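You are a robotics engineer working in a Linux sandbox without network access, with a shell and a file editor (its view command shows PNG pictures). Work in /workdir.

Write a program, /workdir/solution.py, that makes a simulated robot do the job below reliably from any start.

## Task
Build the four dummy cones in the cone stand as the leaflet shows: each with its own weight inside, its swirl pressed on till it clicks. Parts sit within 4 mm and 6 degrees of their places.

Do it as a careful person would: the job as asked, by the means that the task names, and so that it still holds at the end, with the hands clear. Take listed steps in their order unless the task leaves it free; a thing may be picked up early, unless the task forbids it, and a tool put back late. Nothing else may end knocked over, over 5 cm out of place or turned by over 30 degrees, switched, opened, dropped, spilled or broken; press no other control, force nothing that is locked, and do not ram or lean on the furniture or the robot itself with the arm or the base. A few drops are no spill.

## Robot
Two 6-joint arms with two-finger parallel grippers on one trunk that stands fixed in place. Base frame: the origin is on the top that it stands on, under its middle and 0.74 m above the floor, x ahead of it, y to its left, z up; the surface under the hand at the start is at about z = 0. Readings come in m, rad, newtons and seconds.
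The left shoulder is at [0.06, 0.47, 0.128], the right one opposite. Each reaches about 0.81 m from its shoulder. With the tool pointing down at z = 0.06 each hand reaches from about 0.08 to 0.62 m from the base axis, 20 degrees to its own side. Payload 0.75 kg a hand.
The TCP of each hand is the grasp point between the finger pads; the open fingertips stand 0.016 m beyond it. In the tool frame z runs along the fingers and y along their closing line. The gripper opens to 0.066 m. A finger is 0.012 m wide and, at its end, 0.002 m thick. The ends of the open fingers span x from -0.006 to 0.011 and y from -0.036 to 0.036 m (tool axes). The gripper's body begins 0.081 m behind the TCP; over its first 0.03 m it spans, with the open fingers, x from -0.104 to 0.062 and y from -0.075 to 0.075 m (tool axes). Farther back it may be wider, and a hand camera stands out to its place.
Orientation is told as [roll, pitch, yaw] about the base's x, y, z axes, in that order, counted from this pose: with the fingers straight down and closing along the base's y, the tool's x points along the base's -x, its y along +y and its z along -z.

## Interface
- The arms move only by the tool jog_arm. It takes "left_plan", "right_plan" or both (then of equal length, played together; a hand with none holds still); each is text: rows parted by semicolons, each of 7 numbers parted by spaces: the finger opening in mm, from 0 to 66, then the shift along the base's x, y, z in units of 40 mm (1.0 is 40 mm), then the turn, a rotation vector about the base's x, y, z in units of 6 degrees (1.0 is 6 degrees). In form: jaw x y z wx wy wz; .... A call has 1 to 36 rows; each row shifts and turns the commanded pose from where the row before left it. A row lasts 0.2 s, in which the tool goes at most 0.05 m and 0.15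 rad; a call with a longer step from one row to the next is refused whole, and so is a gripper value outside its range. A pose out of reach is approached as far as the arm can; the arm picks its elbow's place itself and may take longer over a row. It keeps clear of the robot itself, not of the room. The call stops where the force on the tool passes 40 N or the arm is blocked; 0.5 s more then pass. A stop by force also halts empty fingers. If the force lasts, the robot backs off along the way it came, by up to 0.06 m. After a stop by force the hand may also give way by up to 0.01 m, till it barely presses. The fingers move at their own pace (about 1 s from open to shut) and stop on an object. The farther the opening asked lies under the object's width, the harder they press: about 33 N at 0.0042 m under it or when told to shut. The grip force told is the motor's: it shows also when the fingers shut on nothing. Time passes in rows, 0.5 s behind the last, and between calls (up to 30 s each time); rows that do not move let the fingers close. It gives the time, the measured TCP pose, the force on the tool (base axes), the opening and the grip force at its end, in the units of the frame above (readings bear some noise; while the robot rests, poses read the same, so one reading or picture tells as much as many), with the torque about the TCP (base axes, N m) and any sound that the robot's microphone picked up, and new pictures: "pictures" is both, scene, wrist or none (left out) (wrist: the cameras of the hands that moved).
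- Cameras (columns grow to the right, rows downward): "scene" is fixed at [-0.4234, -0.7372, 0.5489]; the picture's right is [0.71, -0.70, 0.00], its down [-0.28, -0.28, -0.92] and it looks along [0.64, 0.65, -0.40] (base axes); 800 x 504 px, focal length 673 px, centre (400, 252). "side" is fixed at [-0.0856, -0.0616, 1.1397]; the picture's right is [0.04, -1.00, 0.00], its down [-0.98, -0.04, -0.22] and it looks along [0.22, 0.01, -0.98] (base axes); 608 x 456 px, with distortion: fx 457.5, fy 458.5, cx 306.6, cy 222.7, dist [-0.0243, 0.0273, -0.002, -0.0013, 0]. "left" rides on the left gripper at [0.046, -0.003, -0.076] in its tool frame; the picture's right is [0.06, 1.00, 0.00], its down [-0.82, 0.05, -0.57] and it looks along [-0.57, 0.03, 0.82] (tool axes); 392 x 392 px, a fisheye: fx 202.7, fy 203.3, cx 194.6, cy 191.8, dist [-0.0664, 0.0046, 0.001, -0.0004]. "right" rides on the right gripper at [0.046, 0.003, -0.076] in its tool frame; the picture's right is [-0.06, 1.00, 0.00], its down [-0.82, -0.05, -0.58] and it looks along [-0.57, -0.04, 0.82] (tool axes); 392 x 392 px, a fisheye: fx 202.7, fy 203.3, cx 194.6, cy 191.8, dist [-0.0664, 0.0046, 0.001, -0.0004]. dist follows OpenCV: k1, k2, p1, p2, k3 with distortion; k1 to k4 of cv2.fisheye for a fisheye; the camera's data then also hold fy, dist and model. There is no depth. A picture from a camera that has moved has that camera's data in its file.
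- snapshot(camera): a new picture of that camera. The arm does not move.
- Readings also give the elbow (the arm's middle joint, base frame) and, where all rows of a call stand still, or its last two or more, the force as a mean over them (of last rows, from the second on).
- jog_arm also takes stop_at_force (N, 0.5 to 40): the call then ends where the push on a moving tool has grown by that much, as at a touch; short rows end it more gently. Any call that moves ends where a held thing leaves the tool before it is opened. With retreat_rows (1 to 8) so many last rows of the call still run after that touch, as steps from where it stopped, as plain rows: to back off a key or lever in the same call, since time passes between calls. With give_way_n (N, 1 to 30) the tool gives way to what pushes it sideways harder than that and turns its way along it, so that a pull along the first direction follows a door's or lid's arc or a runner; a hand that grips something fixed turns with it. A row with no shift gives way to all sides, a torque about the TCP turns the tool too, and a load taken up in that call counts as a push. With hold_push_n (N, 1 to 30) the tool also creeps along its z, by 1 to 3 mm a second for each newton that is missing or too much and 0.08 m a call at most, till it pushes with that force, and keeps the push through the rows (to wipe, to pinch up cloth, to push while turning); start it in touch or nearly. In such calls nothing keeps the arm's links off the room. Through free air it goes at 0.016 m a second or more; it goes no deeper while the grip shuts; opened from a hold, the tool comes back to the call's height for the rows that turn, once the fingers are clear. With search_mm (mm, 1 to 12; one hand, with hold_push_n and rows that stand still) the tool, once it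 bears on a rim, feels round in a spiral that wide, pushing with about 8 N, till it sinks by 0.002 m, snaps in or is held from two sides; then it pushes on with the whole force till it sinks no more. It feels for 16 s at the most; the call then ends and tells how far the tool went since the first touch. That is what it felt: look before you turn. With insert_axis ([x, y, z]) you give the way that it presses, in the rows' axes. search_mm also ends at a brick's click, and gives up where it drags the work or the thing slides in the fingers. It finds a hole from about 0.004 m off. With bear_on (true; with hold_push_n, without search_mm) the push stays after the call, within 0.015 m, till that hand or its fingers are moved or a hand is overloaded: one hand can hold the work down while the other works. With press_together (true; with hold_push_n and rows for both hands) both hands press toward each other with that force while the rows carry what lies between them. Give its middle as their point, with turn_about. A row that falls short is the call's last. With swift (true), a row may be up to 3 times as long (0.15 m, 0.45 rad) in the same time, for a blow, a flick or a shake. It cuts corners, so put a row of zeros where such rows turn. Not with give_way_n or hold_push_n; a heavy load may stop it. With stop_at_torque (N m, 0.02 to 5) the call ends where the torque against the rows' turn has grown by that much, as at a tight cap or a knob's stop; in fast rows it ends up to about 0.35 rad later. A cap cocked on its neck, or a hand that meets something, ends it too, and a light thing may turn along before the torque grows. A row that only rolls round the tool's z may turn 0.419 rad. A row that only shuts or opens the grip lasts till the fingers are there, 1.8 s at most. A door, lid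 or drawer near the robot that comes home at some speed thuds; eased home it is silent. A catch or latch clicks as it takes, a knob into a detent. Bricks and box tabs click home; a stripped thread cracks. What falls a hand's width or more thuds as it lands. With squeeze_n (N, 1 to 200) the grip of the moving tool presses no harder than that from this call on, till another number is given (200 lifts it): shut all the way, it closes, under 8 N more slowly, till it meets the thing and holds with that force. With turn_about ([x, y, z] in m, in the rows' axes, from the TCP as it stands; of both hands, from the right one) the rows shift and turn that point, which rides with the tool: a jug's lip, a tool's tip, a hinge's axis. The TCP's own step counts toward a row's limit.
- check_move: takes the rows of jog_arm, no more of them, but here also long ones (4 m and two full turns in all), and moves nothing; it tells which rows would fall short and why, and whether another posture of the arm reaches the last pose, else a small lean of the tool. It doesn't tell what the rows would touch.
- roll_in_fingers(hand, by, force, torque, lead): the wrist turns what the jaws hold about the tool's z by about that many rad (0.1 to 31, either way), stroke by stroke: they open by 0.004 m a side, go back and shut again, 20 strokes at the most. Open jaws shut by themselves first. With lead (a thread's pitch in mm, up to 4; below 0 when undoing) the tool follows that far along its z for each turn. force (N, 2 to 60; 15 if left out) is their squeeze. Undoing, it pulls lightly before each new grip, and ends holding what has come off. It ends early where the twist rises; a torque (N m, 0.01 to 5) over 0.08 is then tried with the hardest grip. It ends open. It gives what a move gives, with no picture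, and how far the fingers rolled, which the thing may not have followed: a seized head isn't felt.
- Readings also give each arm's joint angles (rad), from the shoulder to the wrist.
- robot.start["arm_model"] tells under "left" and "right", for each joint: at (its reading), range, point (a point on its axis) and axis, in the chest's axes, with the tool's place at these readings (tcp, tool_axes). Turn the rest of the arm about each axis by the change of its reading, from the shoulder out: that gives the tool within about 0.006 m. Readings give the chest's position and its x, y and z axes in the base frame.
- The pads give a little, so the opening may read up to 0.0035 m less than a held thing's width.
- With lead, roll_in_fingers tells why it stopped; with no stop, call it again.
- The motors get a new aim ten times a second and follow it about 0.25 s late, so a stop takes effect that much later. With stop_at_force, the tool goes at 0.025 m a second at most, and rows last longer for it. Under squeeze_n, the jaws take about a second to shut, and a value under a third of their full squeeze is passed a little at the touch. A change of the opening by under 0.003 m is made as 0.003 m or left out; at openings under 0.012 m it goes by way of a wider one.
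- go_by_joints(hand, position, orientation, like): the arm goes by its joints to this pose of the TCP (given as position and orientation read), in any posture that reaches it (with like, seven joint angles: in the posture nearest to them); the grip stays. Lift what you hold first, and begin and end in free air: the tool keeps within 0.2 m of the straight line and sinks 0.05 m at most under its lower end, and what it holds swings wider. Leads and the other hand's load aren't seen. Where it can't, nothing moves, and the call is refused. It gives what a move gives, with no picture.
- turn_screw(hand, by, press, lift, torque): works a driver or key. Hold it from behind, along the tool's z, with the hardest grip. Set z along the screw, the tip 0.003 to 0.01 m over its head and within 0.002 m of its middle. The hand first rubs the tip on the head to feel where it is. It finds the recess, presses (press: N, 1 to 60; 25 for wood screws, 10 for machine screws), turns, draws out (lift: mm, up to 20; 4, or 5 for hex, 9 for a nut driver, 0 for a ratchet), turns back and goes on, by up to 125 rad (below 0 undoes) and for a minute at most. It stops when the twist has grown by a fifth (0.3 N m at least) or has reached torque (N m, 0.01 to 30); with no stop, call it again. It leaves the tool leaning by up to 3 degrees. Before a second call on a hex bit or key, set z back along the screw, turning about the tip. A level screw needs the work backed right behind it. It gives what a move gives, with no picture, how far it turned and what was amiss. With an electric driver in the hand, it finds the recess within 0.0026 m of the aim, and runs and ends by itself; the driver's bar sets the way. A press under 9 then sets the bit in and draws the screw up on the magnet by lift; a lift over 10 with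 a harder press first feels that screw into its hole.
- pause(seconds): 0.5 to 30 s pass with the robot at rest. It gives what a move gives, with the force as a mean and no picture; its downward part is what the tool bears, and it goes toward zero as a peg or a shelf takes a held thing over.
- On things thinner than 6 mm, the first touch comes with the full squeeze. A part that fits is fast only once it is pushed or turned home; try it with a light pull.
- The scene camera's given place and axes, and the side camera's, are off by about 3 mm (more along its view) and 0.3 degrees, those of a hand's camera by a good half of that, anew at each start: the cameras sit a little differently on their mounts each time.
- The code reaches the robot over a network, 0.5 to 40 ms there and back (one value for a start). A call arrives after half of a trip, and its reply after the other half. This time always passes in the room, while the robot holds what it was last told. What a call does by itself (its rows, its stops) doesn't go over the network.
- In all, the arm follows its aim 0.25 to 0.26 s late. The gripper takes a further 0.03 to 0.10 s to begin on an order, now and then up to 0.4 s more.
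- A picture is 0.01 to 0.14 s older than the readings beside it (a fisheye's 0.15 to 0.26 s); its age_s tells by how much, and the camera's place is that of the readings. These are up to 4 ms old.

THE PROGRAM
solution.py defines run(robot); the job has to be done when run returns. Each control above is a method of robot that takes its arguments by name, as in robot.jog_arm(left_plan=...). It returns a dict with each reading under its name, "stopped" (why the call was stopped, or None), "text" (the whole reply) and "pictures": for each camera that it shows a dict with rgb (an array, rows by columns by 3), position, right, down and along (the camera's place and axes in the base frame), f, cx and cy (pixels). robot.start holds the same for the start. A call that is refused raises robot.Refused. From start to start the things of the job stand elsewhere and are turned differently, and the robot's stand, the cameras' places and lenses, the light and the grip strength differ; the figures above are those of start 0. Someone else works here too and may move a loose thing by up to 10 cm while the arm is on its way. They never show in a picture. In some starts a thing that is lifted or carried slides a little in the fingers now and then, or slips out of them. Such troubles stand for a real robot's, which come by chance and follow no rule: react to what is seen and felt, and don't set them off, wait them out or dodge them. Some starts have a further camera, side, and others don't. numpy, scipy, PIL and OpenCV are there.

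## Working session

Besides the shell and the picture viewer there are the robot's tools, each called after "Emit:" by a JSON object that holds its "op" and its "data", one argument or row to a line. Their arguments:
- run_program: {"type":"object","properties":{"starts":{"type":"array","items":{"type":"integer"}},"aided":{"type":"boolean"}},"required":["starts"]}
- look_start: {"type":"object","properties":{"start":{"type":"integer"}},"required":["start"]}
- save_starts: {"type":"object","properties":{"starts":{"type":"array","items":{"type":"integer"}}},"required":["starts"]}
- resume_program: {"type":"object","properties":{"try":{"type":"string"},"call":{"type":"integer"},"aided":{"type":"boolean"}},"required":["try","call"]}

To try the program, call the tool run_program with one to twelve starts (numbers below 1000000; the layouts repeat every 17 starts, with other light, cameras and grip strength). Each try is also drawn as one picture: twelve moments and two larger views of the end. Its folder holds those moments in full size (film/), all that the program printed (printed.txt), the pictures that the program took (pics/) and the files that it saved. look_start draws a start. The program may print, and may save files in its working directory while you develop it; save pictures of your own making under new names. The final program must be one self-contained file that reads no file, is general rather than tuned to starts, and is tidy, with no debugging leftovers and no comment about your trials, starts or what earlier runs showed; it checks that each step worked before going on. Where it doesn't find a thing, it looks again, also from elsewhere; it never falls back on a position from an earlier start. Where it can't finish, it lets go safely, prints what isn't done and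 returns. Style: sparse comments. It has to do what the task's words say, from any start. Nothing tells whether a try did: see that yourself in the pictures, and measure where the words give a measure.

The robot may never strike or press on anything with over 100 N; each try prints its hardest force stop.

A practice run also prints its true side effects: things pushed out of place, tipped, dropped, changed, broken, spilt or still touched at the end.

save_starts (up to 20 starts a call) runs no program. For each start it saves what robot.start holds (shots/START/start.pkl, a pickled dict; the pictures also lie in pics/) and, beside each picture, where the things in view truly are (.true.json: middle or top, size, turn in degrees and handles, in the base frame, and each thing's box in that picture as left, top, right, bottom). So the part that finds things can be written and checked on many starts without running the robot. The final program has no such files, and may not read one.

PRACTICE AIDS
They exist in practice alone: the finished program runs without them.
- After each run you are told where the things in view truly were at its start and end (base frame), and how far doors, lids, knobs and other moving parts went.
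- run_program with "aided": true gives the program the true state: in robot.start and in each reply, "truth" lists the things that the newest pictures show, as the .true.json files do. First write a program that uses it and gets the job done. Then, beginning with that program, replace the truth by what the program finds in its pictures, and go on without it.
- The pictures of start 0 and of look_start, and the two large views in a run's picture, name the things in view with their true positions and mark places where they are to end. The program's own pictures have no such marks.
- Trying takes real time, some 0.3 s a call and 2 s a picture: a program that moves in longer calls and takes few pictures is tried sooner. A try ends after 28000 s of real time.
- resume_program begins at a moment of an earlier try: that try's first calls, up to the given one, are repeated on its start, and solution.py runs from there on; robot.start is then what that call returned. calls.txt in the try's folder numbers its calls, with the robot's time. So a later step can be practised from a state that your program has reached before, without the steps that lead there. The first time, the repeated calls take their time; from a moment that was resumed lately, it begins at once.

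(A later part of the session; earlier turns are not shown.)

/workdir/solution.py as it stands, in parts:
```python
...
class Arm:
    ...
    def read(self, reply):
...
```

```bash
cd /workdir; python3 - <<'EOF'
import glob,re,numpy as np
n=0; lat={}
for f in sorted(glob.glob('runs/01[3-9]*/notes.txt')+glob.glob('runs/02*/notes.txt')):
    name='';first=False
    for l in open(f):
        if 'PLAN' in l: name=l.split()[2]; first=True
        if ' down ' in l and l[0].isdigit() and 'SETBACK' not in l and 'RETRY' not in l:
            v=[float(x) for x in re.findall(r'-?\d+\.?\d*',l)]
            if v[1]<0: continue
            if first: n+=1; lat.setdefault(v[1],[]).append(np.hypot(v[2],v[3]))
            first=False
            if v[4]>5 and (v[10]>9 or 'False' in l): print(f[5:-10],name,re.sub(' +',' ',l.strip()))
print(n,{k:np.percentile(v,[50,90,99,100]).round(1) for k,v in lat.items()})
EOF
```

```text
017_start30 cream 185 down 4 False [ 1.3 1.2 20. 7.1 -7.6 0. ] [-3.2 -7.3 -2.8]
017_start37 black 101 down 46 False [ 1.3 1.3 15.5 1.6 -0.6 0. ] [4.6 8.2 1.9]
017_start37 cream 179 down 4 False [-0.5 -1.1 16.3 -9.1 5.3 0. ] [-5.6 -7.4 -3.9]
017_start37 cream 186 down 4 False [ 1.1 1.6 14.5 10. -5.9 -0. ] [5.2 6.8 2.5]
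019_start45 brown 401 down 4 False [-0.7 -2.1 13.5 1.1 -4.5 0. ] [-2.6 -4.5 -2.9]
019_start45 brown 402 down 4 False [ 0.6 -1.3 12.4 -3. -7.7 -0. ] [-0.1 -1.7 -1.7]
019_start45 brown 403 down 4 False [ 0.8 -1.4 12.2 -1.3 -8.7 0. ] [-0.1 -0.4 2. ]
019_start45 brown 410 down 4 False [ 2.4 1.2 11.6 22.3 -14.4 0. ] [-0.6 -1.7 2.8]
019_start45 brown 411 down 4 False [ 2.9 1.3 11.5 22.2 -16.6 0. ] [-0.2 -0.7 4. ]
019_start45 brown 412 down 4 True [ 2.9 1.4 11.3 21.8 -17.5 0. ] [ 2.3 -2.8 18.8]
019_start45 brown 417 down 4 False [ 2.5 2.4 12.2 16. -19. 0. ] [-0.3 -1. 3. ]
019_start45 brown 418 down 4 False [ 3.6 2.7 11.6 22.1 -20.4 -0. ] [-0.1 -0.6 1.4]
019_start45 brown 419 down 4 False [ 3.9 2.4 11.5 21.7 -23.3 0. ] [ 0.4 -0.2 3.1]
019_start45 brown 440 down 4 False [ 0.1 -1.6 13.5 -8.4 -3.7 0. ] [-2.7 -5.2 -2.2]
019_start45 brown 441 down 4 False [ 0. -1.2 12. -9. 1.3 -0. ] [ 0. -0.6 0.1]
019_start45 brown 442 down 4 False [ 1.1 -3. 11. -18.8 2.3 -0. ] [-0.1 -0.8 0.6]
019_start45 brown 450 down 4 False [ 0.4 -0.6 12.7 3.6 -2.7 0. ] [-2.1 -4.1 -1.9]
019_start45 brown 451 down 4 False [ 0.9 -2.9 12.7 -12.8 0.8 -0. ] [-2.2 -5.3 -2.5]
019_start45 brown 452 down 4 False [ 0.3 -3.4 12.3 -23.3 14.6 0. ] [-2.6 -3.9 -2.1]
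019_start45 brown 459 down 4 False [ 2.1 -1.3 13.2 -0.7 -9.5 -0. ] [-1.4 -3.7 -2.3]
019_start45 brown 460 down 4 False [ 3.1 -1.3 12.7 -1.7 -11.2 0. ] [-1.7 -1.8 -1. ]
019_start45 brown 461 down 4 False [ 2.5 -1.9 12.4 -4.2 -5.4 -0. ] [-2.4 -2.9 -1.4]
019_start45 brown 479 down 4 False [ 2.3 1.8 11. 22.9 -14.4 -0. ] [-1.5 -1.7 0.6]
019_start45 brown 480 down 4 False [ 2.6 1.4 10.8 19.8 -16. -0. ] [-0.6 -0.4 1.4]
019_start45 brown 481 down 4 False [ 3.1 1.5 10.8 20.6 -18.6 -0. ] [-1.3 -1.2 3.6]
019_start45 brown 486 down 4 False [ 1.3 0.3 12.3 8.5 -2. 0. ] [-0.1 -0.9 0.5]
019_start45 brown 487 down 4 False [ 3. -0.4 11.7 0.1 -11.3 0. ] [ 0.1 -1.8 2.9]
019_start45 brown 488 down 4 False [ 2.4 -1.6 12.3 -7. -5.4 0. ] [-2.6 -4.1 -2.1]
019_start45 brown 493 down 4 False [ 3.6 0.8 12.2 19.7 -13.6 0. ] [-1.2 -1.2 0.8]
019_start45 brown 494 down 4 False [ 3.7 0.9 12.1 17.8 -16.9 -0. ] [-1. -1.5 3.2]
019_start45 brown 495 down 4 False [ 3.8 1.4 12.2 20.1 -19.2 0. ] [ 0. -1.8 3.5]
019_start45 brown 514 down 4 False [-0.9 -1.9 13. -5.5 1.2 -0. ] [-3.5 -4.4 -2.4]
019_start45 brown 515 down 4 False [ -0.2 -2.3 12.2 -11.5 2.5 -0. ] [-1.8 -1.9 -1.3]
019_start45 brown 516 down 4 False [ -0.1 -3.9 11.8 -23.9 4.6 -0. ] [-1.2 -2.7 -0.6]
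019_start45 brown 521 down 4 False [ 0.6 -2.1 13.2 -1.9 -0.5 -0. ] [-1.8 -4.5 -2.5]
019_start45 brown 522 down 4 False [ 1.9 -5. 13.1 -17.8 3.9 0. ] [-2.9 -5.7 -2.1]
019_start45 brown 523 down 4 False [ 1.4 -5.8 13.1 -27.1 5.4 0. ] [-0.4 -0.7 1.3]
019_start45 brown 528 down 4 False [-0.4 -1.4 13.8 -2.8 -3.9 0. ] [-1.9 -3.1 -0.7]
019_start45 brown 529 down 4 False [ -1.1 -2.9 13.5 -14.8 5.1 -0. ] [-1.6 -2.9 -1.2]
019_start45 brown 530 down 4 False [ -0.9 -2.8 14. -18.2 9.2 0. ] [ 0.1 -0.8 0.8]
019_start45 brown 548 down 4 False [ 2.2 2.6 11.5 22.6 -15.8 -0. ] [ 0.1 -0.8 2.8]
019_start45 brown 549 down 4 False [ 2.3 3. 11.4 23.8 -19.7 0. ] [-0.5 -1.1 2.6]
019_start45 brown 550 down 4 True [ 2.4 2.9 11.3 21.9 -18.8 -0. ] [-0.1 -1.7 16.5]
019_start45 brown 555 down 4 False [ 2.7 2. 11.4 19.9 -22.3 0. ] [-0.3 -0.8 1.6]
019_start45 brown 556 down 4 False [ 3.2 1.7 11.4 20. -19.8 -0. ] [ 0.6 -1.8 2.7]
019_start45 brown 557 down 4 False [ 3.7 2.2 11.1 25. -20.8 -0. ] [-0.5 -1.9 2.9]
019_start45 brown 562 down 4 False [ 2.6 3. 11. 25.2 -16.1 -0. ] [ 0.1 -1.8 1. ]
019_start45 brown 563 down 4 True [ 2.5 2.8 10.8 23.8 -16.4 0. ] [-1.2 -3.9 15.2]
019_start45 brown 564 down 4 True [ 2.6 2.6 10.6 22.8 -16.1 0. ] [ 0.1 -5.6 23.6]
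019_start45 brown 584 down 4 False [ 0.4 1.7 12.3 12.1 -9.3 0. ] [-2. -3.6 -0.2]
019_start45 brown 585 down 4 False [ 1.2 1.7 12. 12.1 -11.5 0. ] [-0.2 -1.2 3.9]
019_start45 brown 586 down 4 False [ 1.6 2. 12. 16.3 -16.1 -0. ] [-0.5 -2.1 1.9]
019_start45 brown 591 down 4 False [ 0.4 -0.6 12. 3.1 -8.6 0. ] [-0.7 -1.9 -0.3]
019_start45 brown 592 down 4 False [ 2.2 -0.3 11.7 -3.1 -7.5 0. ] [-0.8 -0.9 2.1]
019_start45 brown 593 down 4 False [ 1.5 -0.6 12. -0.4 -4.6 -0. ] [-1.5 -2.4 0.2]
019_start45 brown 598 down 4 False [ 1.8 2. 11.2 17.6 -21.2 -0. ] [-0.7 -1.3 1.4]
019_start45 brown 599 down 4 False [ 3. 1.7 10.8 20.4 -15.7 -0. ] [-1.3 -0.7 4.4]
019_start45 brown 600 down 4 True [ 2.9 1.8 10.6 21.3 -18.3 -0. ] [ 0.5 -4.6 17.5]
019_start45 brown 621 down 4 False [-2.1 -0.2 12.7 3. 0.8 0. ] [-2.7 -4.2 -1.4]
019_start45 brown 622 down 4 False [-0.2 -1.5 11.2 -5.5 -0.1 -0. ] [-1.6 -2.5 1.2]
019_start45 brown 623 down 4 False [-0.2 -1.9 11.1 -8.2 -3. -0. ] [-1. -1.5 -0.4]
019_start45 brown 629 down 4 False [ 1.3 -2.2 12.1 -5.7 1.4 -0. ] [-2.3 -4.1 -2.2]
019_start45 brown 630 down 4 False [ 2. -2.2 11.1 -10.6 0.8 -0. ] [-0.2 0. 3. ]
019_start45 brown 631 down 4 False [ 1.1 -5.3 10.9 -23.1 13.3 -0. ] [-1.4 -3.3 -1.3]
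019_start45 brown 637 down 4 False [ 1. 0.4 13.4 1.3 -6.5 0. ] [-0.6 -3.1 -1.2]
019_start45 brown 638 down 4 False [ 2.2 0.3 12.7 -2.8 -11.9 0. ] [-0.8 -1.6 2.6]
019_start45 brown 639 down 4 False [ 2.1 -1.1 12.5 -4.6 -8.8 0. ] [-1.5 -3.1 -1.9]
019_start45 brown 657 down 4 False [ 2.1 2.2 12. 20.5 -13.1 -0. ] [-1. -1.7 3.2]
019_start45 brown 658 down 4 False [ 2.4 2.5 11.9 20.4 -17.4 -0. ] [-0.5 -1. 3.5]
019_start45 brown 659 down 4 False [ 2.8 2.8 11.8 22.6 -19.7 0. ] [-1.2 -2. 3.7]
019_start45 brown 664 down 4 False [ 1.3 2.1 12.8 11.2 -10.6 0. ] [-0.1 -1.9 1.5]
019_start45 brown 665 down 4 False [ 2.5 2.2 12.6 13.6 -14.3 -0. ] [-1.1 -0.9 2.2]
019_start45 brown 666 down 4 False [ 3.1 2.6 12.2 16.2 -19.9 0. ] [-0.3 -1.6 1.6]
019_start45 brown 672 down 4 False [ 1.8 2.8 11.9 27.4 -11.7 0. ] [-0.3 -1.3 3.3]
019_start45 brown 673 down 4 True [ 1.8 2.8 11.8 25.1 -16.1 -0. ] [-1.1 -3.3 17.8]
019_start45 brown 674 down 4 True [ 1.7 3.2 11.5 24.5 -19. -0. ] [-2.3 -7.4 26.8]
019_start45 brown 692 down 4 False [ 1.6 1.2 12.1 12.1 -12.4 -0. ] [-1.1 -1.7 1.4]
019_start45 brown 693 down 4 False [ 2.1 1.5 11.9 13.3 -16.4 0. ] [-0.8 -1.8 1.6]
019_start45 brown 694 down 4 False [ 2.4 1.7 11.9 15. -17.3 -0. ] [-0.5 -1.5 2.8]
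019_start45 brown 699 down 4 False [ 1. -3.6 11.8 4.5 -6.7 0. ] [-0.6 -3.5 -1. ]
019_start45 brown 700 down 4 False [ 2.3 -3.6 11.2 -3.9 -7.5 -0. ] [-1.4 -2.3 1.4]
019_start45 brown 701 down 4 False [ 3. -2.6 10.9 1.3 -12.6 0. ] [-0.2 -1.4 2.6]
019_start45 brown 706 down 4 False [ 2.5 2.5 11.3 21.9 -10.4 -0. ] [-1.1 -0.3 1.9]
019_start45 brown 707 down 4 False [ 2.7 2.3 11. 21. -12. 0. ] [-0.8 -1.4 3.3]
019_start45 brown 708 down 4 False [ 3. 2.3 11. 22.3 -13.9 0. ] [ 0.5 -1.4 2.6]
019_start45 brown 726 down 4 False [-1.7 -0. 12.4 1.7 -1.6 0. ] [-1.5 -2.2 -0.5]
019_start45 brown 727 down 4 False [ -2.2 -2.4 12.7 -17.1 5.6 0. ] [-3.3 -6.7 -1.3]
019_start45 brown 728 down 4 False [ -0.5 -2.2 11.3 -23.8 -0.5 -0. ] [-0.7 -2. -1. ]
019_start45 brown 734 down 4 False [ 1. -1.2 12.1 -8.3 -3.3 -0. ] [-1.6 -4.5 -1.5]
019_start45 brown 735 down 4 False [ 0.8 -2.9 11.6 -20.4 3.6 0. ] [-2. -4.7 -2.3]
019_start45 brown 736 down 4 False [ 1.6 -4.3 11.7 -21.9 11.5 0. ] [-1.5 -1.2 -0.9]
019_start45 brown 741 down 4 False [ 1.1 -1.3 12.2 3.6 -6.4 0. ] [-1. -3.3 -1.4]
019_start45 brown 742 down 4 False [ 1.1 -3.1 11.1 -12. -5.9 0. ] [-0.4 -1.8 1.3]
019_start45 brown 743 down 4 False [ 1.5 -3.3 11. -9. -4.5 -0. ] [-0.4 -0.3 0.6]
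019_start45 brown 763 down 4 False [ 2.1 3.8 12.2 23.5 -12.2 -0. ] [-1.1 -1.7 2.4]
019_start45 brown 764 down 4 False [ 2.6 3.9 12.1 25.2 -17.2 -0. ] [-0.2 -1.5 1.9]
019_start45 brown 765 down 4 False [ 2.7 3.5 12.2 24.2 -18.9 0. ] [-1. -0.6 1.8]
019_start45 brown 770 down 4 True [ 0.5 2.8 10.3 23.9 -21.2 -0. ] [-1.1 -3.4 15.1]
019_start45 brown 771 down 4 True [ 1.2 2.4 9.7 27.1 -13.4 0. ] [-3.5 -5.8 21.9]
019_start45 brown 772 down 4 True [ 2.3 2.2 9.6 29. -10.1 -0. ] [-4.9 -8.3 27.4]
019_start45 brown 794 down 4 False [ 2.9 2.2 12. 21.1 -12.5 0. ] [-1. -1.4 1.5]
019_start45 brown 795 down 4 False [ 3.8 2.2 11.8 20.6 -15.5 0. ] [-0.7 -1.8 4.4]
019_start45 brown 796 down 4 False [ 4.2 2.7 11.6 23.2 -19.1 -0. ] [-0.3 -1.4 3.3]
019_start45 brown 801 down 4 False [ 1.2 2.6 12.2 23.9 -13. -0. ] [ 0.5 -1.5 3.3]
019_start45 brown 802 down 4 False [ 1.9 2.9 11.9 27.3 -15. -0. ] [ 0. -1.1 0.8]
019_start45 brown 803 down 4 True [ 1.9 2.8 11.8 25.5 -14. 0. ] [-1.6 -4.2 15.9]
019_start45 brown 808 down 4 False [ 2.1 2.7 11.9 24.9 -16.9 -0. ] [-0.2 -1. 1. ]
019_start45 brown 809 down 4 False [ 2.6 2.5 11.8 24.8 -17.1 0. ] [ 0.6 -0.3 -0.4]
019_start45 brown 810 down 4 False [ 2.8 2.7 11.7 24.9 -17. 0. ] [-0.8 -1. 1.8]
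019_start45 brown 827 down 4 False [-0.9 -1.1 12. -3.4 1.2 0. ] [-3. -5.9 -2.6]
019_start45 brown 828 down 4 False [ -0.6 -2. 10.6 -12.4 3.2 0. ] [-1. -1.5 -0.3]
019_start45 brown 829 down 4 False [ 0.6 -2.3 10.1 -14.9 6.9 -0. ] [0.8 0.2 1.2]
019_start45 brown 836 down 4 False [-1.1 1.2 12.6 5.3 -5.1 -0. ] [-1.9 -3. -1.8]
019_start45 brown 837 down 4 False [ 0.4 -0.2 11.9 -2.7 -0.8 0. ] [ 0.1 -3. 0.5]
019_start45 brown 838 down 4 False [ 0.2 -0.9 12. -5.8 -2.4 -0. ] [-1.3 -3.1 -1. ]
019_start45 brown 845 down 4 False [ 1.9 1.5 12.1 8. -4.9 -0. ] [ 0. -0.5 2.4]
019_start45 brown 846 down 4 False [ 2.8 0.5 11.5 2.1 -7.3 -0. ] [-1.3 -1.4 1.4]
019_start45 brown 847 down 4 False [ 2.4 -0.9 12.1 -2.2 -0.5 0. ] [-2.6 -5.1 -2.2]
019_start45 brown 867 down 4 True [ 2.2 2.6 11.2 27.1 -12. -0. ] [-1.6 -4.6 15.8]
019_start45 brown 868 down 4 True [ 2.9 3. 11.2 31.6 -14.3 0. ] [-1.9 -7.5 23.2]
019_start45 brown 869 down 4 True [ 3.1 3.1 11. 29.5 -17.9 0. ] [-2. -8.7 31.8]
019_start45 brown 878 down 4 True [ 4. 4. 12.4 25.4 -14. 0. ] [-0.4 -2.6 13.5]
019_start45 brown 879 down 4 True [ 4.3 4.3 12.2 38.2 -23.1 0. ] [ 1.4 -2.2 22.3]
019_start45 brown 880 down 4 True [ 3.6 3.7 11. 31.2 -21.2 -0. ] [ 3.3 -2.8 29.3]
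019_start45 brown 885 down 4 True [ 2.6 1.5 12.1 11.9 -23.1 0. ] [-2. -4.3 15.7]
019_start45 brown 886 down 4 True [ 4.1 1.4 11.4 16. -23.6 -0. ] [-1.4 -9.1 26.2]
019_start45 brown 887 down 4 True [ 4.6 2.5 9.9 30. -14.2 0. ] [ 2.1 -9.3 32.6]
019_start45 brown 906 down 4 False [ 2.5 1.1 12.2 9.1 -11.7 -0. ] [-1.1 -0.5 1.2]
019_start45 brown 907 down 4 False [ 3.6 1.4 11.7 9.6 -16.7 -0. ] [-1.4 -1.4 2. ]
019_start45 brown 908 down 4 False [ 4.5 1.5 11.6 13.1 -18.6 -0. ] [-0.9 -1.8 2.1]
019_start45 brown 915 down 4 False [ 2.2 -0.5 12.4 2.4 -4.9 -0. ] [-3. -3. -1.]
019_start45 brown 916 down 4 False [ 3.4 -0.3 11.7 2.4 -10.8 -0. ] [-1.2 -0.7 1.9]
019_start45 brown 917 down 4 False [ 3.3 -0.8 11.5 2.4 -8.6 0. ] [-2.2 -1.7 1.3]
019_start45 brown 925 down 4 False [ 0.2 -1.3 13.6 -1.7 -4.7 0. ] [-2.9 -4.4 -2.6]
019_start45 brown 926 down 4 False [ 1.4 -1.3 11.8 -4. -4.6 0. ] [-1. -1.3 2.1]
019_start45 brown 927 down 4 False [ 1. -1.9 11.7 -5.8 -3.7 0. ] [-1.4 -2.8 0.3]
019_start45 brown 946 down 4 False [ 3. 1.3 11. 9.8 -16.2 -0. ] [-0.6 -0.7 1.7]
019_start45 brown 947 down 4 False [ 5.2 2.3 10.7 16.7 -26.3 -0. ] [-0.3 -1.3 0.2]
019_start45 brown 948 down 4 False [ 5.5 1.8 10.5 16.5 -26.5 0. ] [-1.1 0.4 1.3]
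019_start45 brown 954 down 4 False [ 4.2 2.1 11.7 16.4 -15.1 0. ] [-0.2 -0.2 2.4]
019_start45 brown 955 down 4 False [ 4.8 2.1 11.6 16.1 -19.9 0. ] [-0.4 -1.7 0.1]
019_start45 brown 956 down 4 False [ 5.2 2.2 11.4 16.8 -24.6 0. ] [-0.7 -1.7 0.4]
019_start45 brown 964 down 4 False [ 3. 2.3 11.9 20.2 -18.3 0. ] [-0.3 -1.9 2. ]
019_start45 brown 965 down 4 False [ 3.5 1.9 11.7 18.8 -20.7 -0. ] [-0.1 -1. -0.2]
019_start45 brown 966 down 4 False [ 4.7 2.2 11.5 21.6 -21.6 -0. ] [-0.5 -1.3 -0.5]
022_start70 steel 164 down 24 False [-0.7 0.1 18.9 3.2 -4.6 -0. ] [-4.6 -3.7 -3.7]
025_start400107 cone 29 down 28 True [ 0.8 -0.6 8. -2.7 -0.7 0. ] [ 0.9 -1.6 12.3]
025_start400107 cone 30 down 28 True [ 0.6 -0.1 6.9 -15.3 -3.9 0. ] [-0.8 -0.1 15.7]
025_start400107 pink 176 down 4 True [ 0.3 3.1 11.4 36.9 -14. -0. ] [ 1.7 6.3 16. ]
894 {28.0: array([1.1, 2. , 2.6, 2.8]), 46.0: array([1.5, 2.6, 3.5, 4.1]), 4.0: array([1.2, 2.1, 3.5, 4.3])}
```

```bash
cd /workdir && cat dev/build.sh && bash dev/build.sh final && wc solution.py && grep -n "_note\|DEV" solution.py; awk 'length>100' solution.py | wc -l; python3 -c "import ast;ast.parse(open('solution.py').read())"; python3 -m pyflakes solution.py
```

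```text
#!/bin/bash
cd /workdir
if [ "$1" = final ]; then cat src/*.py | grep -v '# DEV$' > solution.py; else cat src/*.py $1 dev/harness.py > solution.py; fi
cat src/*.py dev/harness.py > dev/sol.py
  2040  11767 101004 solution.py
0
python3.13: No module named pyflakes
```

```bash
cd /workdir && sed -n 1,520p solution.py
```

```text
"""Builds the four dummy cones in their stand: cones, then weights, then swirls."""
import re
from collections import Counter, namedtuple
from itertools import product

import cv2
import numpy as np
from scipy.optimize import linear_sum_assignment

# The leaflet's build, from the stand's 30 g end to its 160 g end.
WEIGHTS = ("black", "blue", "brass", "steel")
SWIRLS = ("cream", "pink", "green", "brown")

# Parts are bodies of revolution: rows of (radius, height) in metres.
PROFILES = {
    "cone": np.array([[.0161, .001], [.0198, .046], [.0268, .0538], [.0273, .075]]),
    "weight": np.array([[.0088, .0005], [.0088, .0792]]),
    "brass": np.array([[.0088, .0005], [.0088, .018], [.005, .0185], [.005, .0612],
                       [.0088, .0617], [.0088, .0792]]),
    "swirl": np.array([[.0215, 0], [.0225, .0076], [.0266, .0077], [.027, .022],
                       [.0243, .034], [.0174, .047], [.001, .07]]),
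}
CONE_HEIGHT, MOUTH_RADIUS = .076, .0233
STAND_TOP, HOLE_RADIUS, STAND_TO_WALL = .0405, .0194, .385
HOLES = (.12, .04, -.04, -.12)
RACK_TOP, RACK_FLOOR = .0187, .004
POCKETS = (.09, .03, -.03, -.09)
BOXES = {"stand": [((-.056, -.167, -1), (.035, .167, STAND_TOP)),
                   ((-.056, -.187, -1), (.035, .187, .005))],
         "rack": [((-.019, -.109, -1), (.019, .109, RACK_TOP)),
                  ((-.012, -.13, -1), (.012, .13, .005))]}
LEAFLET_HALF, LEAFLET_SLOPE = .21, np.array([.15, 0, .263])
BENCH = np.array([[-.14, -.66], [.72, .66]])
MAST_BASE = np.array([[.052, -.01], [.052, .045]])
MAST_FOOT, MAST_AXIS = (.02, 0, 0), (-.305, 0, .952)

# Hue range in degrees and strength range of the log chroma, with the bench as grey.
COLOURS = {
    "cone": (45, 67, .27, 9), "brass": (67, 88, .40, 9), "blue": (-155, -105, .25, 9),
    "cream": (56, 88, .125, .30), "pink": (-40, 6, .20, 9), "green": (95, 135, .20, 9),
    "brown": (12, 45, .16, 9),
}
# Typical redness and yellowness of the parts, in the units of Picture.tone.
TINTS = {"cone": (0, 58, 97), "cream": (0, 16, 41), "pink": (0, 74, 23), "green": (0, -22, 44),
         "brown": (0, 28, 27)}
UP = np.array([0., 0., 1.])


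class Setback(Exception):
    """A step did not work out and may be tried again."""


def unit(v):
    return v / (np.linalg.norm(v, axis=-1, keepdims=True) + 1e-12)


def rotation(vector):
    return cv2.Rodrigues(np.array(vector, float))[0]


def pose(position=(0, 0, 0), turn=(0, 0, 0)):
    T = np.eye(4)
    T[:3, :3], T[:3, 3] = rotation(turn), position
    return T


def flat_pose(x, y, yaw):
    return pose((x, y, 0), UP * yaw)


def inverse(T):
    return np.linalg.inv(T)


def carried(T, points):
    return np.asarray(points) @ T[:3, :3].T + T[:3, 3]


def nudged(T, twist, pivot=None):
    """T shifted by twist[:3] and turned by twist[3:] about the pivot, in base axes."""
    pivot = T[:3, 3] if pivot is None else pivot
    move = pose(turn=twist[3:])
    move[:3, 3] = pivot + twist[:3] - move[:3, :3] @ pivot
    return move @ T


def twist_between(A, B):
    return np.r_[B[:3, 3] - A[:3, 3], cv2.Rodrigues(B[:3, :3] @ A[:3, :3].T)[0].ravel()]


def raised(T, height):
    return pose(UP * height) @ T


def lean(T):
    return np.arccos(np.clip(T[2, 2], -1, 1))


def apart(A, B):
    return np.linalg.norm(A[:2, 3] - B[:2, 3])


def on_bench(points, margin=0.):
    return ((points[..., :2] > BENCH[0] + margin) & (points[..., :2] < BENCH[1] - margin)).all(-1)


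# Edge models are arrays of rows (point, tangent) that run anticlockwise seen from above.
def circle(centre, radius, count):
    angle = (np.arange(count) + .5) * 2 * np.pi / count
    out = np.stack([np.cos(angle), np.sin(angle), 0 * angle], 1)
    return np.hstack([np.array(centre) + radius * out, out[:, [1, 0, 2]] * (-1, 1, 1)])


def line(a, b, count, margin=0.):
    a, b = np.array(a, float), np.array(b, float)
    share = margin + (1 - 2 * margin) * (np.arange(count) + .5) / count
    return np.hstack([a + share[:, None] * (b - a), np.tile(unit(b - a), (count, 1))])


def rectangle(x0, x1, y0, y1, z, counts, margin=0.):
    corners = [(x0, y0, z), (x1, y0, z), (x1, y1, z), (x0, y1, z)]
    return np.vstack([line(corners[i], corners[(i + 1) % 4], counts[i % 2], margin)
                      for i in range(4)])


def carried_edges(T, edges):
    return np.hstack([carried(T, edges[:, :3]), edges[:, 3:] @ T[:3, :3].T])


def box_distance(points, low, high):
    beyond = np.maximum(np.array(low) - points, points - np.array(high))
    return np.linalg.norm(np.maximum(beyond, 0), axis=-1) + np.minimum(beyond.max(-1), 0)


def rays_hit(profile, eye, rays, limit=99., grow=0.):
    """Which rays, given in the body's frame, meet it within limit times their length."""
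    r0, r1 = profile[:-1, :1] + grow, profile[1:, :1] + grow
    z0, z1 = profile[:-1, 1:], profile[1:, 1:]
    dz = np.where(abs(rays[:, 2]) < 1e-9, 1e-9, rays[:, 2])
    ta, tb = (z0 - eye[2]) / dz, (z1 - eye[2]) / dz
    near, far = np.maximum(np.minimum(ta, tb), 0), np.minimum(np.maximum(ta, tb), limit)
    slope = (r1 - r0) / (z1 - z0)
    radius, spread = r0 + slope * (eye[2] - z0), slope * dz
    a = rays[:, 0] ** 2 + rays[:, 1] ** 2 - spread ** 2
    b = rays[:, :2] @ eye[:2] - radius * spread
    c = eye[:2] @ eye[:2] - radius ** 2
    inside = False
    for t in near, far, np.clip(-b / np.maximum(a, 1e-12), near, far):
        inside = inside | ((a * t + 2 * b) * t + c < 0)
    return (inside & (near < far)).any(0)


SWATCHES = [np.array([-.0423, y + .0229, STAND_TOP]) for y in HOLES]
STAND_EDGES = np.vstack(
    [rectangle(-.0554, .0346, -.166, .166, STAND_TOP, (8, 30)),
     line((-.0311, -.155, STAND_TOP), (-.0311, .155, STAND_TOP), 20)]
    + [circle((0, y, STAND_TOP), HOLE_RADIUS, 20) for y in HOLES]
    + [rectangle(x - .0067, x + .0067, y - .0067, y + .0067, z, (3, 3), .15)
       for x, y, z in SWATCHES])
RACK_EDGES = rectangle(-.0182, .0182, -.1079, .1079, RACK_TOP, (5, 20), .05)


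def finger_section(opening, z):
    """Corners of both fingers' cross-sections at a height of the tool frame."""
    back = min(.0174 - z, .06)
    xs = (-.0012 - .171 * back, .009 + .2 * back)
    ys = (opening / 2, opening / 2 + .0025 + .48 * back)
    return np.array([[(x, side * y, z) for x in xs for y in ys] for side in (1, -1)])


def finger_edges(opening):
    y = opening / 2
    edges = np.vstack([line((-.0124, y, -.048), (-.0012, y, .0174), 16, .04),
                       line((-.0012, y, .0174), (.0085, y, .0174), 8, .15),
                       line((.0095, y, .016), (.022, y, -.024), 14, .08)])
    return np.vstack([edges, edges * (1, -1, 1, -1, 1, -1)])


class Part:
    """A cone, weight or swirl; its pose has the origin at its foot and z along its axis.

    Its place is "bench" (standing), "rack", "stand", "hand" or "astray" (anywhere else).
    """

    def __init__(self, name, T, place="bench"):
        self.name, self.pose, self.place = name, T, place
        self.kind = "weight" if name in WEIGHTS else "swirl" if name in SWIRLS else "cone"
        self.profile = PROFILES.get(name, PROFILES[self.kind])
        self.radius, self.height = self.profile.max(0)
        self.slot, self.doubt, self.seen_in = None, 1., None
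        self.failed_grips = []

    @property
    def middle(self):
        return carried(self.pose, UP * self.height / 2)

    @property
    def upright(self):
        return lean(self.pose) < .15

    @property
    def frame(self):
        return pose(self.pose[:3, 3]) if self.upright else self.pose

    @property
    def gap(self):
        """How far its lowest point is above the bench."""
        return self.pose[2, 3] - self.resting(lean(self.pose))[2, 3]

    @property
    def axis(self):
        return carried(self.pose, np.outer(np.linspace(0, self.height, 9), UP))

    def resting(self, slant):
        """The pose in which it leans by slant and just touches the bench near the origin."""
        sine, cosine = np.sin(slant), np.cos(slant)
        lowest = min(0, (self.profile @ (-abs(sine), cosine)).min())
        return pose((-sine * self.height / 2, 0, -lowest), (0, slant, 0))

    def covers(self, eye, rays, limit=99., grow=0.):
        R = self.pose[:3, :3]
        return rays_hit(self.profile, (eye - self.pose[:3, 3]) @ R, rays @ R, limit, grow)

    def distance(self, points):
        local = (points - self.pose[:3, 3]) @ self.pose[:3, :3]
        z = local[..., 2]
        radial = np.hypot(local[..., 0], local[..., 1]) - np.interp(z, *self.profile.T[::-1])
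        axial = np.maximum(-z, z - self.height)
        return (np.hypot(np.maximum(radial, 0), np.maximum(axial, 0))
                + np.minimum(np.maximum(radial, axial), 0))

    def edges(self, eye):
        """The edges seen from the eye, and which of them belong to the outline."""
        eye = carried(inverse(self.pose), eye)
        count = 20 if self.kind == "weight" else 40
        pieces = [circle(UP * z, r, count) for r, z in self.profile if r > .003]
        bearing, distance = np.arctan2(eye[1], eye[0]), np.hypot(*eye[:2]) + 1e-9
        for (r0, z0), (r1, z1) in zip(self.profile[:-1], self.profile[1:]):
            cosine = (r0 + (r1 - r0) / (z1 - z0) * (eye[2] - z0)) / distance
            if abs(cosine) < .98 and z1 - z0 > .005:
                for angle in bearing + np.arccos(cosine) * np.array([1, -1]):
                    out = np.array([np.cos(angle), np.sin(angle), 0])
                    pieces.append(line(out * r0 + UP * z0, out * r1 + UP * z1,
                                       int(3 + (z1 - z0) / .008)))
        edges = np.vstack(pieces)
        edges = edges[~rays_hit(self.profile, eye, edges[:, :3] - eye, grow=-1e-4)]
        outline = len(edges)
        if eye[2] > self.height + .01 and self.kind == "cone":
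            edges = np.vstack([edges, circle(UP * .0753, MOUTH_RADIUS, count)])
        if eye[2] > self.height + .01 and self.kind == "weight":
            top = circle(UP * self.height, self.radius - .0004, count)
            edges = np.vstack([edges, top[top[:, :2] @ eye[:2] > 0]])
        return carried_edges(self.pose, edges), np.arange(len(edges)) < outline


SWEEP_CELL = .004
SWEEP_X, SWEEP_Y = (np.arange(low, high, SWEEP_CELL) for low, high in BENCH.T)
SWEEP_YAW = np.radians(np.arange(-30, 31, 2))


def peaks(scores, count):
    """The best (x, y, yaw) of a sweep."""
    scores, best = scores.copy(), []
    for _ in range(count):
        k, i, j = np.unravel_index(scores.argmax(), scores.shape)
        best.append(np.array([SWEEP_X[i], SWEEP_Y[j], SWEEP_YAW[k]]))
        scores[:, max(i - 3, 0):i + 4, max(j - 3, 0):j + 4] = 0
    return best


class Picture:
    """A camera picture with its pose, its colour classes and an edge finder."""

    lens_rays = {}

    def __init__(self, data):
        self.rgb = np.asarray(data["rgb"], np.float32)
        self.size = self.rgb.shape[:2]
        self.focal = np.array([data["f"], data.get("fy", data["f"])])
        self.fisheye = data.get("model") == "fisheye"
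        self.centre = np.array([data["cx"], data["cy"]]) + .3
        self.dist = np.r_[data.get("dist", ()), np.zeros(5)][:5]
        u, _, v = np.linalg.svd(np.array([data["right"], data["down"], data["along"]]).T)
        self.pose = pose(data["position"])
        self.pose[:3, :3] = u @ v
        lens = (self.size, *self.focal, *self.centre, *self.dist)
        if lens not in self.lens_rays:
            self.lens_rays[lens] = self.unproject()
        self.rays = self.lens_rays[lens]
        self.clear, self.changed = np.zeros(self.size, np.uint8), np.zeros(self.size, bool)
        if self.fisheye:
            cv2.circle(self.clear, tuple(map(int, self.centre)), int(.98 * self.focal[0]), 1, -1)
        else:
            self.clear[:] = 1

    @property
    def eye(self):
        return self.pose[:3, 3]

    def unproject(self):
        rows, columns = np.indices(self.size)
        pixels = np.stack([columns, rows], -1)
        guess = (pixels - self.centre) / self.focal
        for _ in range(6):
            if self.fisheye:
                angle = np.linalg.norm(guess, axis=-1, keepdims=True)
                rays = np.concatenate([unit(guess) * np.sin(angle), np.cos(angle)], -1)
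            else:
                rays = unit(np.concatenate([guess, np.ones((*self.size, 1))], -1))
            guess = guess + (pixels - self.through_lens(rays)) / self.focal
        return rays

    def through_lens(self, local):
        k = self.dist
        if self.fisheye:
            angle = np.arctan2(np.hypot(local[..., :1], local[..., 1:2]), local[..., 2:])
            bent = angle * np.polyval([k[3], k[2], k[1], k[0], 1], np.minimum(angle, 1.6) ** 2)
            return unit(local[..., :2]) * bent * self.focal + self.centre
        flat = np.clip(local[..., :2] / np.maximum(local[..., 2:], 1e-6), -2, 2)
        r2 = (flat ** 2).sum(-1, keepdims=True)
        skew = k[[3, 2]]
        gain = np.polyval([k[4], k[1], k[0], 1], r2) + 2 * (flat * skew).sum(-1, keepdims=True)
        return (flat * gain + r2 * skew) * self.focal + self.centre

    def project(self, points):
        return self.through_lens((points - self.eye) @ self.pose[:3, :3])

    def rays_at(self, rows, columns):
        return self.rays[rows, columns] @ self.pose[:3, :3].T

    def at_height(self, rays, z):
        return self.eye + rays * (z - self.eye[2]) / np.minimum(rays[..., 2:], -1e-3)

    @staticmethod
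    def sample(image, pixels):
        pixels = np.atleast_2d(pixels).astype(np.float32)
        grid = pixels if pixels.ndim == 3 else pixels[None]
        values = cv2.remap(image, grid, None, cv2.INTER_LINEAR)
        return values if pixels.ndim == 3 else values[0]

    def hide_gripper(self, tool, opening):
        sections = np.array([self.project(carried(tool, finger_section(opening, z)))
                             for z in np.linspace(.0174, -.07, 9)])
        covered = np.zeros(self.size, np.uint8)
        for lower, upper in zip(sections[:-1], sections[1:]):
            for corners in np.concatenate([lower, upper], 1):
                cv2.fillConvexPoly(covered, cv2.convexHull(corners.round().astype(np.int32)), 1)
        covered[self.rays @ (self.pose[:3, :3].T @ tool[:3, :3] @ (.26, 0, 1)) < 0] = 1
        self.clear[cv2.dilate(covered, np.ones((3, 3))) > 0] = 0

    def balance(self):
        """Takes the bench for grey and works out tones and hues from that."""
        soft = cv2.GaussianBlur(self.rgb, (0, 0), .8) + 8
        ground = self.at_height(self.rays[::4, ::4] @ self.pose[:3, :3].T, 0)[..., :2]
        bench = ((ground > BENCH[0] + .1) & (ground < BENCH[1] - .2)).all(-1)
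        samples = soft[::4, ::4]
        plain = ((self.clear[::4, ::4] > 0) & (samples.max(-1) < 1.3 * samples.min(-1))
                 & (samples.mean(-1) > 70))
        pool = next(samples[m] for m in (bench & plain, plain, plain | True) if m.sum() > 100)
        grey = np.median(pool / pool.mean(1, keepdims=True), 0) * np.median(pool.mean(1))
        r, g, b = np.moveaxis(self.rgb * (140 / grey), -1, 0)
        self.tone = np.stack([(r + g + b) / 3, 1.5 * (r - g), 1.5 * ((r + g) / 2 - b)], -1)
        r, g, b = np.moveaxis(np.log(soft / grey), -1, 0)
        self.light = (r + g + b) / 3
        self.hue, self.chroma = np.degrees(np.arctan2(g - b, r - g)), np.hypot(g - b, r - g)
        self.bare = (self.light > -.6) & (self.chroma < .11)

    def compare(self, earlier):
        """Marks where the brightness has changed since an earlier picture of this camera."""
        change = self.light - earlier.light
        self.changed = abs(change - np.median(change)) > .1

    def coloured(self, name):
        if name == "black":
            return (self.chroma < .16) & (self.light < -.6)
        if name == "steel":
            return (self.chroma < .125) & (self.light >= -.6)
        hue0, hue1, low, high = COLOURS[name]
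        return (self.hue > hue0) & (self.hue <= hue1) & (self.chroma > low) & (self.chroma < high)

    def trace(self, edges):
        """Pixels and unit normals of model edges."""
        pixels = self.project(edges[:, :3])
        along = unit(self.project(edges[:, :3] + 1e-4 * edges[:, 3:]) - pixels)
        return pixels, along[:, ::-1] * (-1, 1)

    def slopes(self, points, normals):
        """How many pixels a metre along each base axis moves the points along their normals."""
        shifted = self.project(points[:, None] + 1e-5 * np.eye(3))
        return ((shifted - self.project(points)[:, None]) * normals[:, None]).sum(-1) / 1e-5

    def find_edges(self, pixels, normals, reach, change=None):
        """The best edge within reach along each normal and its weight.

        Where change is not zero, the tone has to change that way along the normal.
        """
        steps = np.arange(-np.ceil(reach) - 1, np.ceil(reach) + 1.1, .5)
        track = pixels[:, None] + steps[:, None] * normals[:, None]
        aside = .7 * normals[:, None, ::-1] * (1, -1)
        tones = sum(self.sample(self.tone, track + k * aside) for k in (-1, 0, 1)) / 3
        gradient = tones[:, 2:] - tones[:, :-2]
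        strength = np.linalg.norm(gradient, axis=2)
        before, here, after = strength[:, :-2], strength[:, 1:-1], strength[:, 2:]
        clear = self.sample(self.clear, track) > 0
        peak = (here >= before) & (here > after) & (here > 4) & clear[:, :-4] & clear[:, 4:]
        if change is not None:
            peak &= (gradient[:, 1:-1] * change[:, None]).sum(-1) >= change.any(1)[:, None]
        steps = steps[2:-2]
        score = peak * np.sqrt(here) * np.exp(-.5 * (steps / reach) ** 2)
        best = np.arange(len(pixels)), score.argmax(1)
        a, b, c = before[best], here[best], after[best]
        offset = steps[best[1]] + .25 * (a - c) / np.minimum(a - 2 * b + c, -1e-6)
        weight = peak[best] * np.minimum(b / 20, 1)
        return pixels + np.where(peak[best], offset, 0)[:, None] * normals, weight

    def sweep(self, contrasts):
        """Scores all flat poses for a pattern of (image, point, fainter point, weight)."""
        grid = np.stack(np.meshgrid(SWEEP_X, SWEEP_Y, [0.], indexing="ij"), -1)[:, :, 0]
        pad, maps = int(.3 / SWEEP_CELL), {}

        def shifted(image, point):
            key = id(image), round(point[2], 4)
            if key not in maps:
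                pixels = self.project(grid + UP * point[2])
                view = np.where(self.sample(self.clear, pixels), self.sample(image, pixels), np.nan)
                maps[key] = np.pad(view, pad, constant_values=np.nan)
            i, j = np.round(point[:2] / SWEEP_CELL).astype(int) + pad
            return maps[key][i:i + len(SWEEP_X), j:j + len(SWEEP_Y)]

        scores = np.zeros((len(SWEEP_YAW), *grid.shape[:2]), np.float32)
        for score, yaw in zip(scores, SWEEP_YAW):
            R = rotation(UP * yaw)
            for image, strong, faint, weight in contrasts:
                step = np.clip(shifted(image, R @ strong) - shifted(image, R @ faint), -1, 1)
                score += weight * np.where(np.isnan(step), 0, step)
        return scores / sum(contrast[3] for contrast in contrasts)

    def stand_guesses(self):
        blue, gold = (cv2.blur(self.coloured(name).astype(np.float32), (5, 5))
                      for name in ("blue", "brass"))
        light = cv2.blur(self.light, (3, 3)) / .3
        contrasts = []
        for aside in np.array([(.017, 0, 0), (-.017, 0, 0), (0, .017, 0), (0, -.017, 0)]):
            contrasts += [(blue, SWATCHES[1], SWATCHES[1] + aside, 2),
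                          (gold, SWATCHES[2], SWATCHES[2] + aside, 2),
                          (light, SWATCHES[0] + .7 * aside, SWATCHES[0], 1)]
            contrasts += [(light, 1.6 * aside + (0, y, STAND_TOP),
                           .6 * aside + (0, y, STAND_TOP), .5) for y in HOLES]
        return peaks(self.sweep(contrasts), 3)

    def rack_scores(self):
        marked = ((self.coloured("blue") | self.coloured("brass"))
                  + .3 * self.coloured("black")).astype(np.float32)
        light = self.light / .15
        contrasts = []
        for side in 1, -1:
            contrasts += [(marked, (0, y, z), (side * .025, y + side * .025, z), 3)
                          for y in POCKETS for z in (.03, .08)]
            contrasts += [(light, (side * .013, y, RACK_TOP), (side * .025, y, RACK_TOP), 1)
                          for y in np.linspace(-.1, .1, 9)]
            contrasts += [(light, (side * .014, y, RACK_TOP), (side * .016, y * 1.12, RACK_TOP), 1)
                          for y in (.103, -.103)]
        return self.sweep(contrasts)

    def leaflet_scores(self):
        paper = np.minimum(self.light, .3) / .2 + np.clip(self.tone[..., 2], -15, 15) / 15
        contrasts = [(paper, (.006, y, 0), (-.008, y, 0), 1) for y in np.linspace(-.2, .2, 15)]
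        for side in 1, -1:
            for share in .05, .15, .3, .45, .6:
                rim = share * LEAFLET_SLOPE + (0, side * LEAFLET_HALF, 0)
                contrasts.append((paper, rim - (0, side * .004, 0), rim + (0, side * .01, 0), 1))
        for y in .135, 0, -.135:
            drawing = .22 * LEAFLET_SLOPE + (0, y, 0)
            contrasts.append((paper, drawing - .17 * LEAFLET_SLOPE, drawing, 1))
        return self.sweep(contrasts)

    def around(self, point, radius, count=1500):
        """Rows, columns and rays of about count pixels that look near a point."""
        towards = (point - self.eye) @ self.pose[:3, :3]
        angle = np.arctan(radius / np.linalg.norm(towards))
        step = max(1, int(angle * self.focal[0] * np.sqrt(np.pi / count) + .5))
        rows, columns = np.nonzero(self.rays[::step, ::step] @ unit(towards) > np.cos(angle))
        rows, columns = rows * step, columns * step
        return rows, columns, self.rays_at(rows, columns)

    def grain(self):
        """Per pixel, the streaks around it: their strength and twice their angle, as a vector."""
        def change(image):
            down, right = np.gradient(image)
            return right + 1j * down

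        slope = change(self.light)
        grain = .3 * slope ** 2 + 2 * change(slope) * change(slope.conj()).real
        grain /= -abs(grain) - .02 ** 2
        return cv2.GaussianBlur(np.dstack([grain.real, grain.imag]), (0, 0), 3)

    def detail(self):
        return cv2.GaussianBlur(self.light, (0, 0), .7) - cv2.GaussianBlur(self.light, (0, 0), 2.5)

    def texture(self, part):
        """Pixels well inside the part's outline, and the fine detail that they show."""
        rows, columns, rays = self.around(part.middle, .06, 6000)
        inside = part.covers(self.eye, rays, grow=-.003)
        inside &= cv2.erode(self.clear, np.ones((11, 11)))[rows, columns] > 0
        pixels = rows[inside], columns[inside]
        return pixels, self.detail()[pixels]

    def likeness(self, pixels, detail):
        return np.corrcoef(self.detail()[pixels], detail)[0, 1] if len(detail) > 50 else 0.

    def align(self, edges, spread, reaches, dark=None):
        """Shifts the camera till the edges match; dark holds a point on each one's dark side."""
        points, start, change = edges[:, :3], self.eye.copy(), None
        for reach in reaches:
            pixels, normals = self.trace(edges)
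            if dark is not None:
                outward = np.sign(((pixels - self.project(dark)) * normals).sum(1))
                change = np.outer(outward, (.1, 0, 0))
            found, strength = self.find_edges(pixels, normals, reach, change)
            error, J = ((found - pixels) * normals).sum(1), -self.slopes(points, normals)
```

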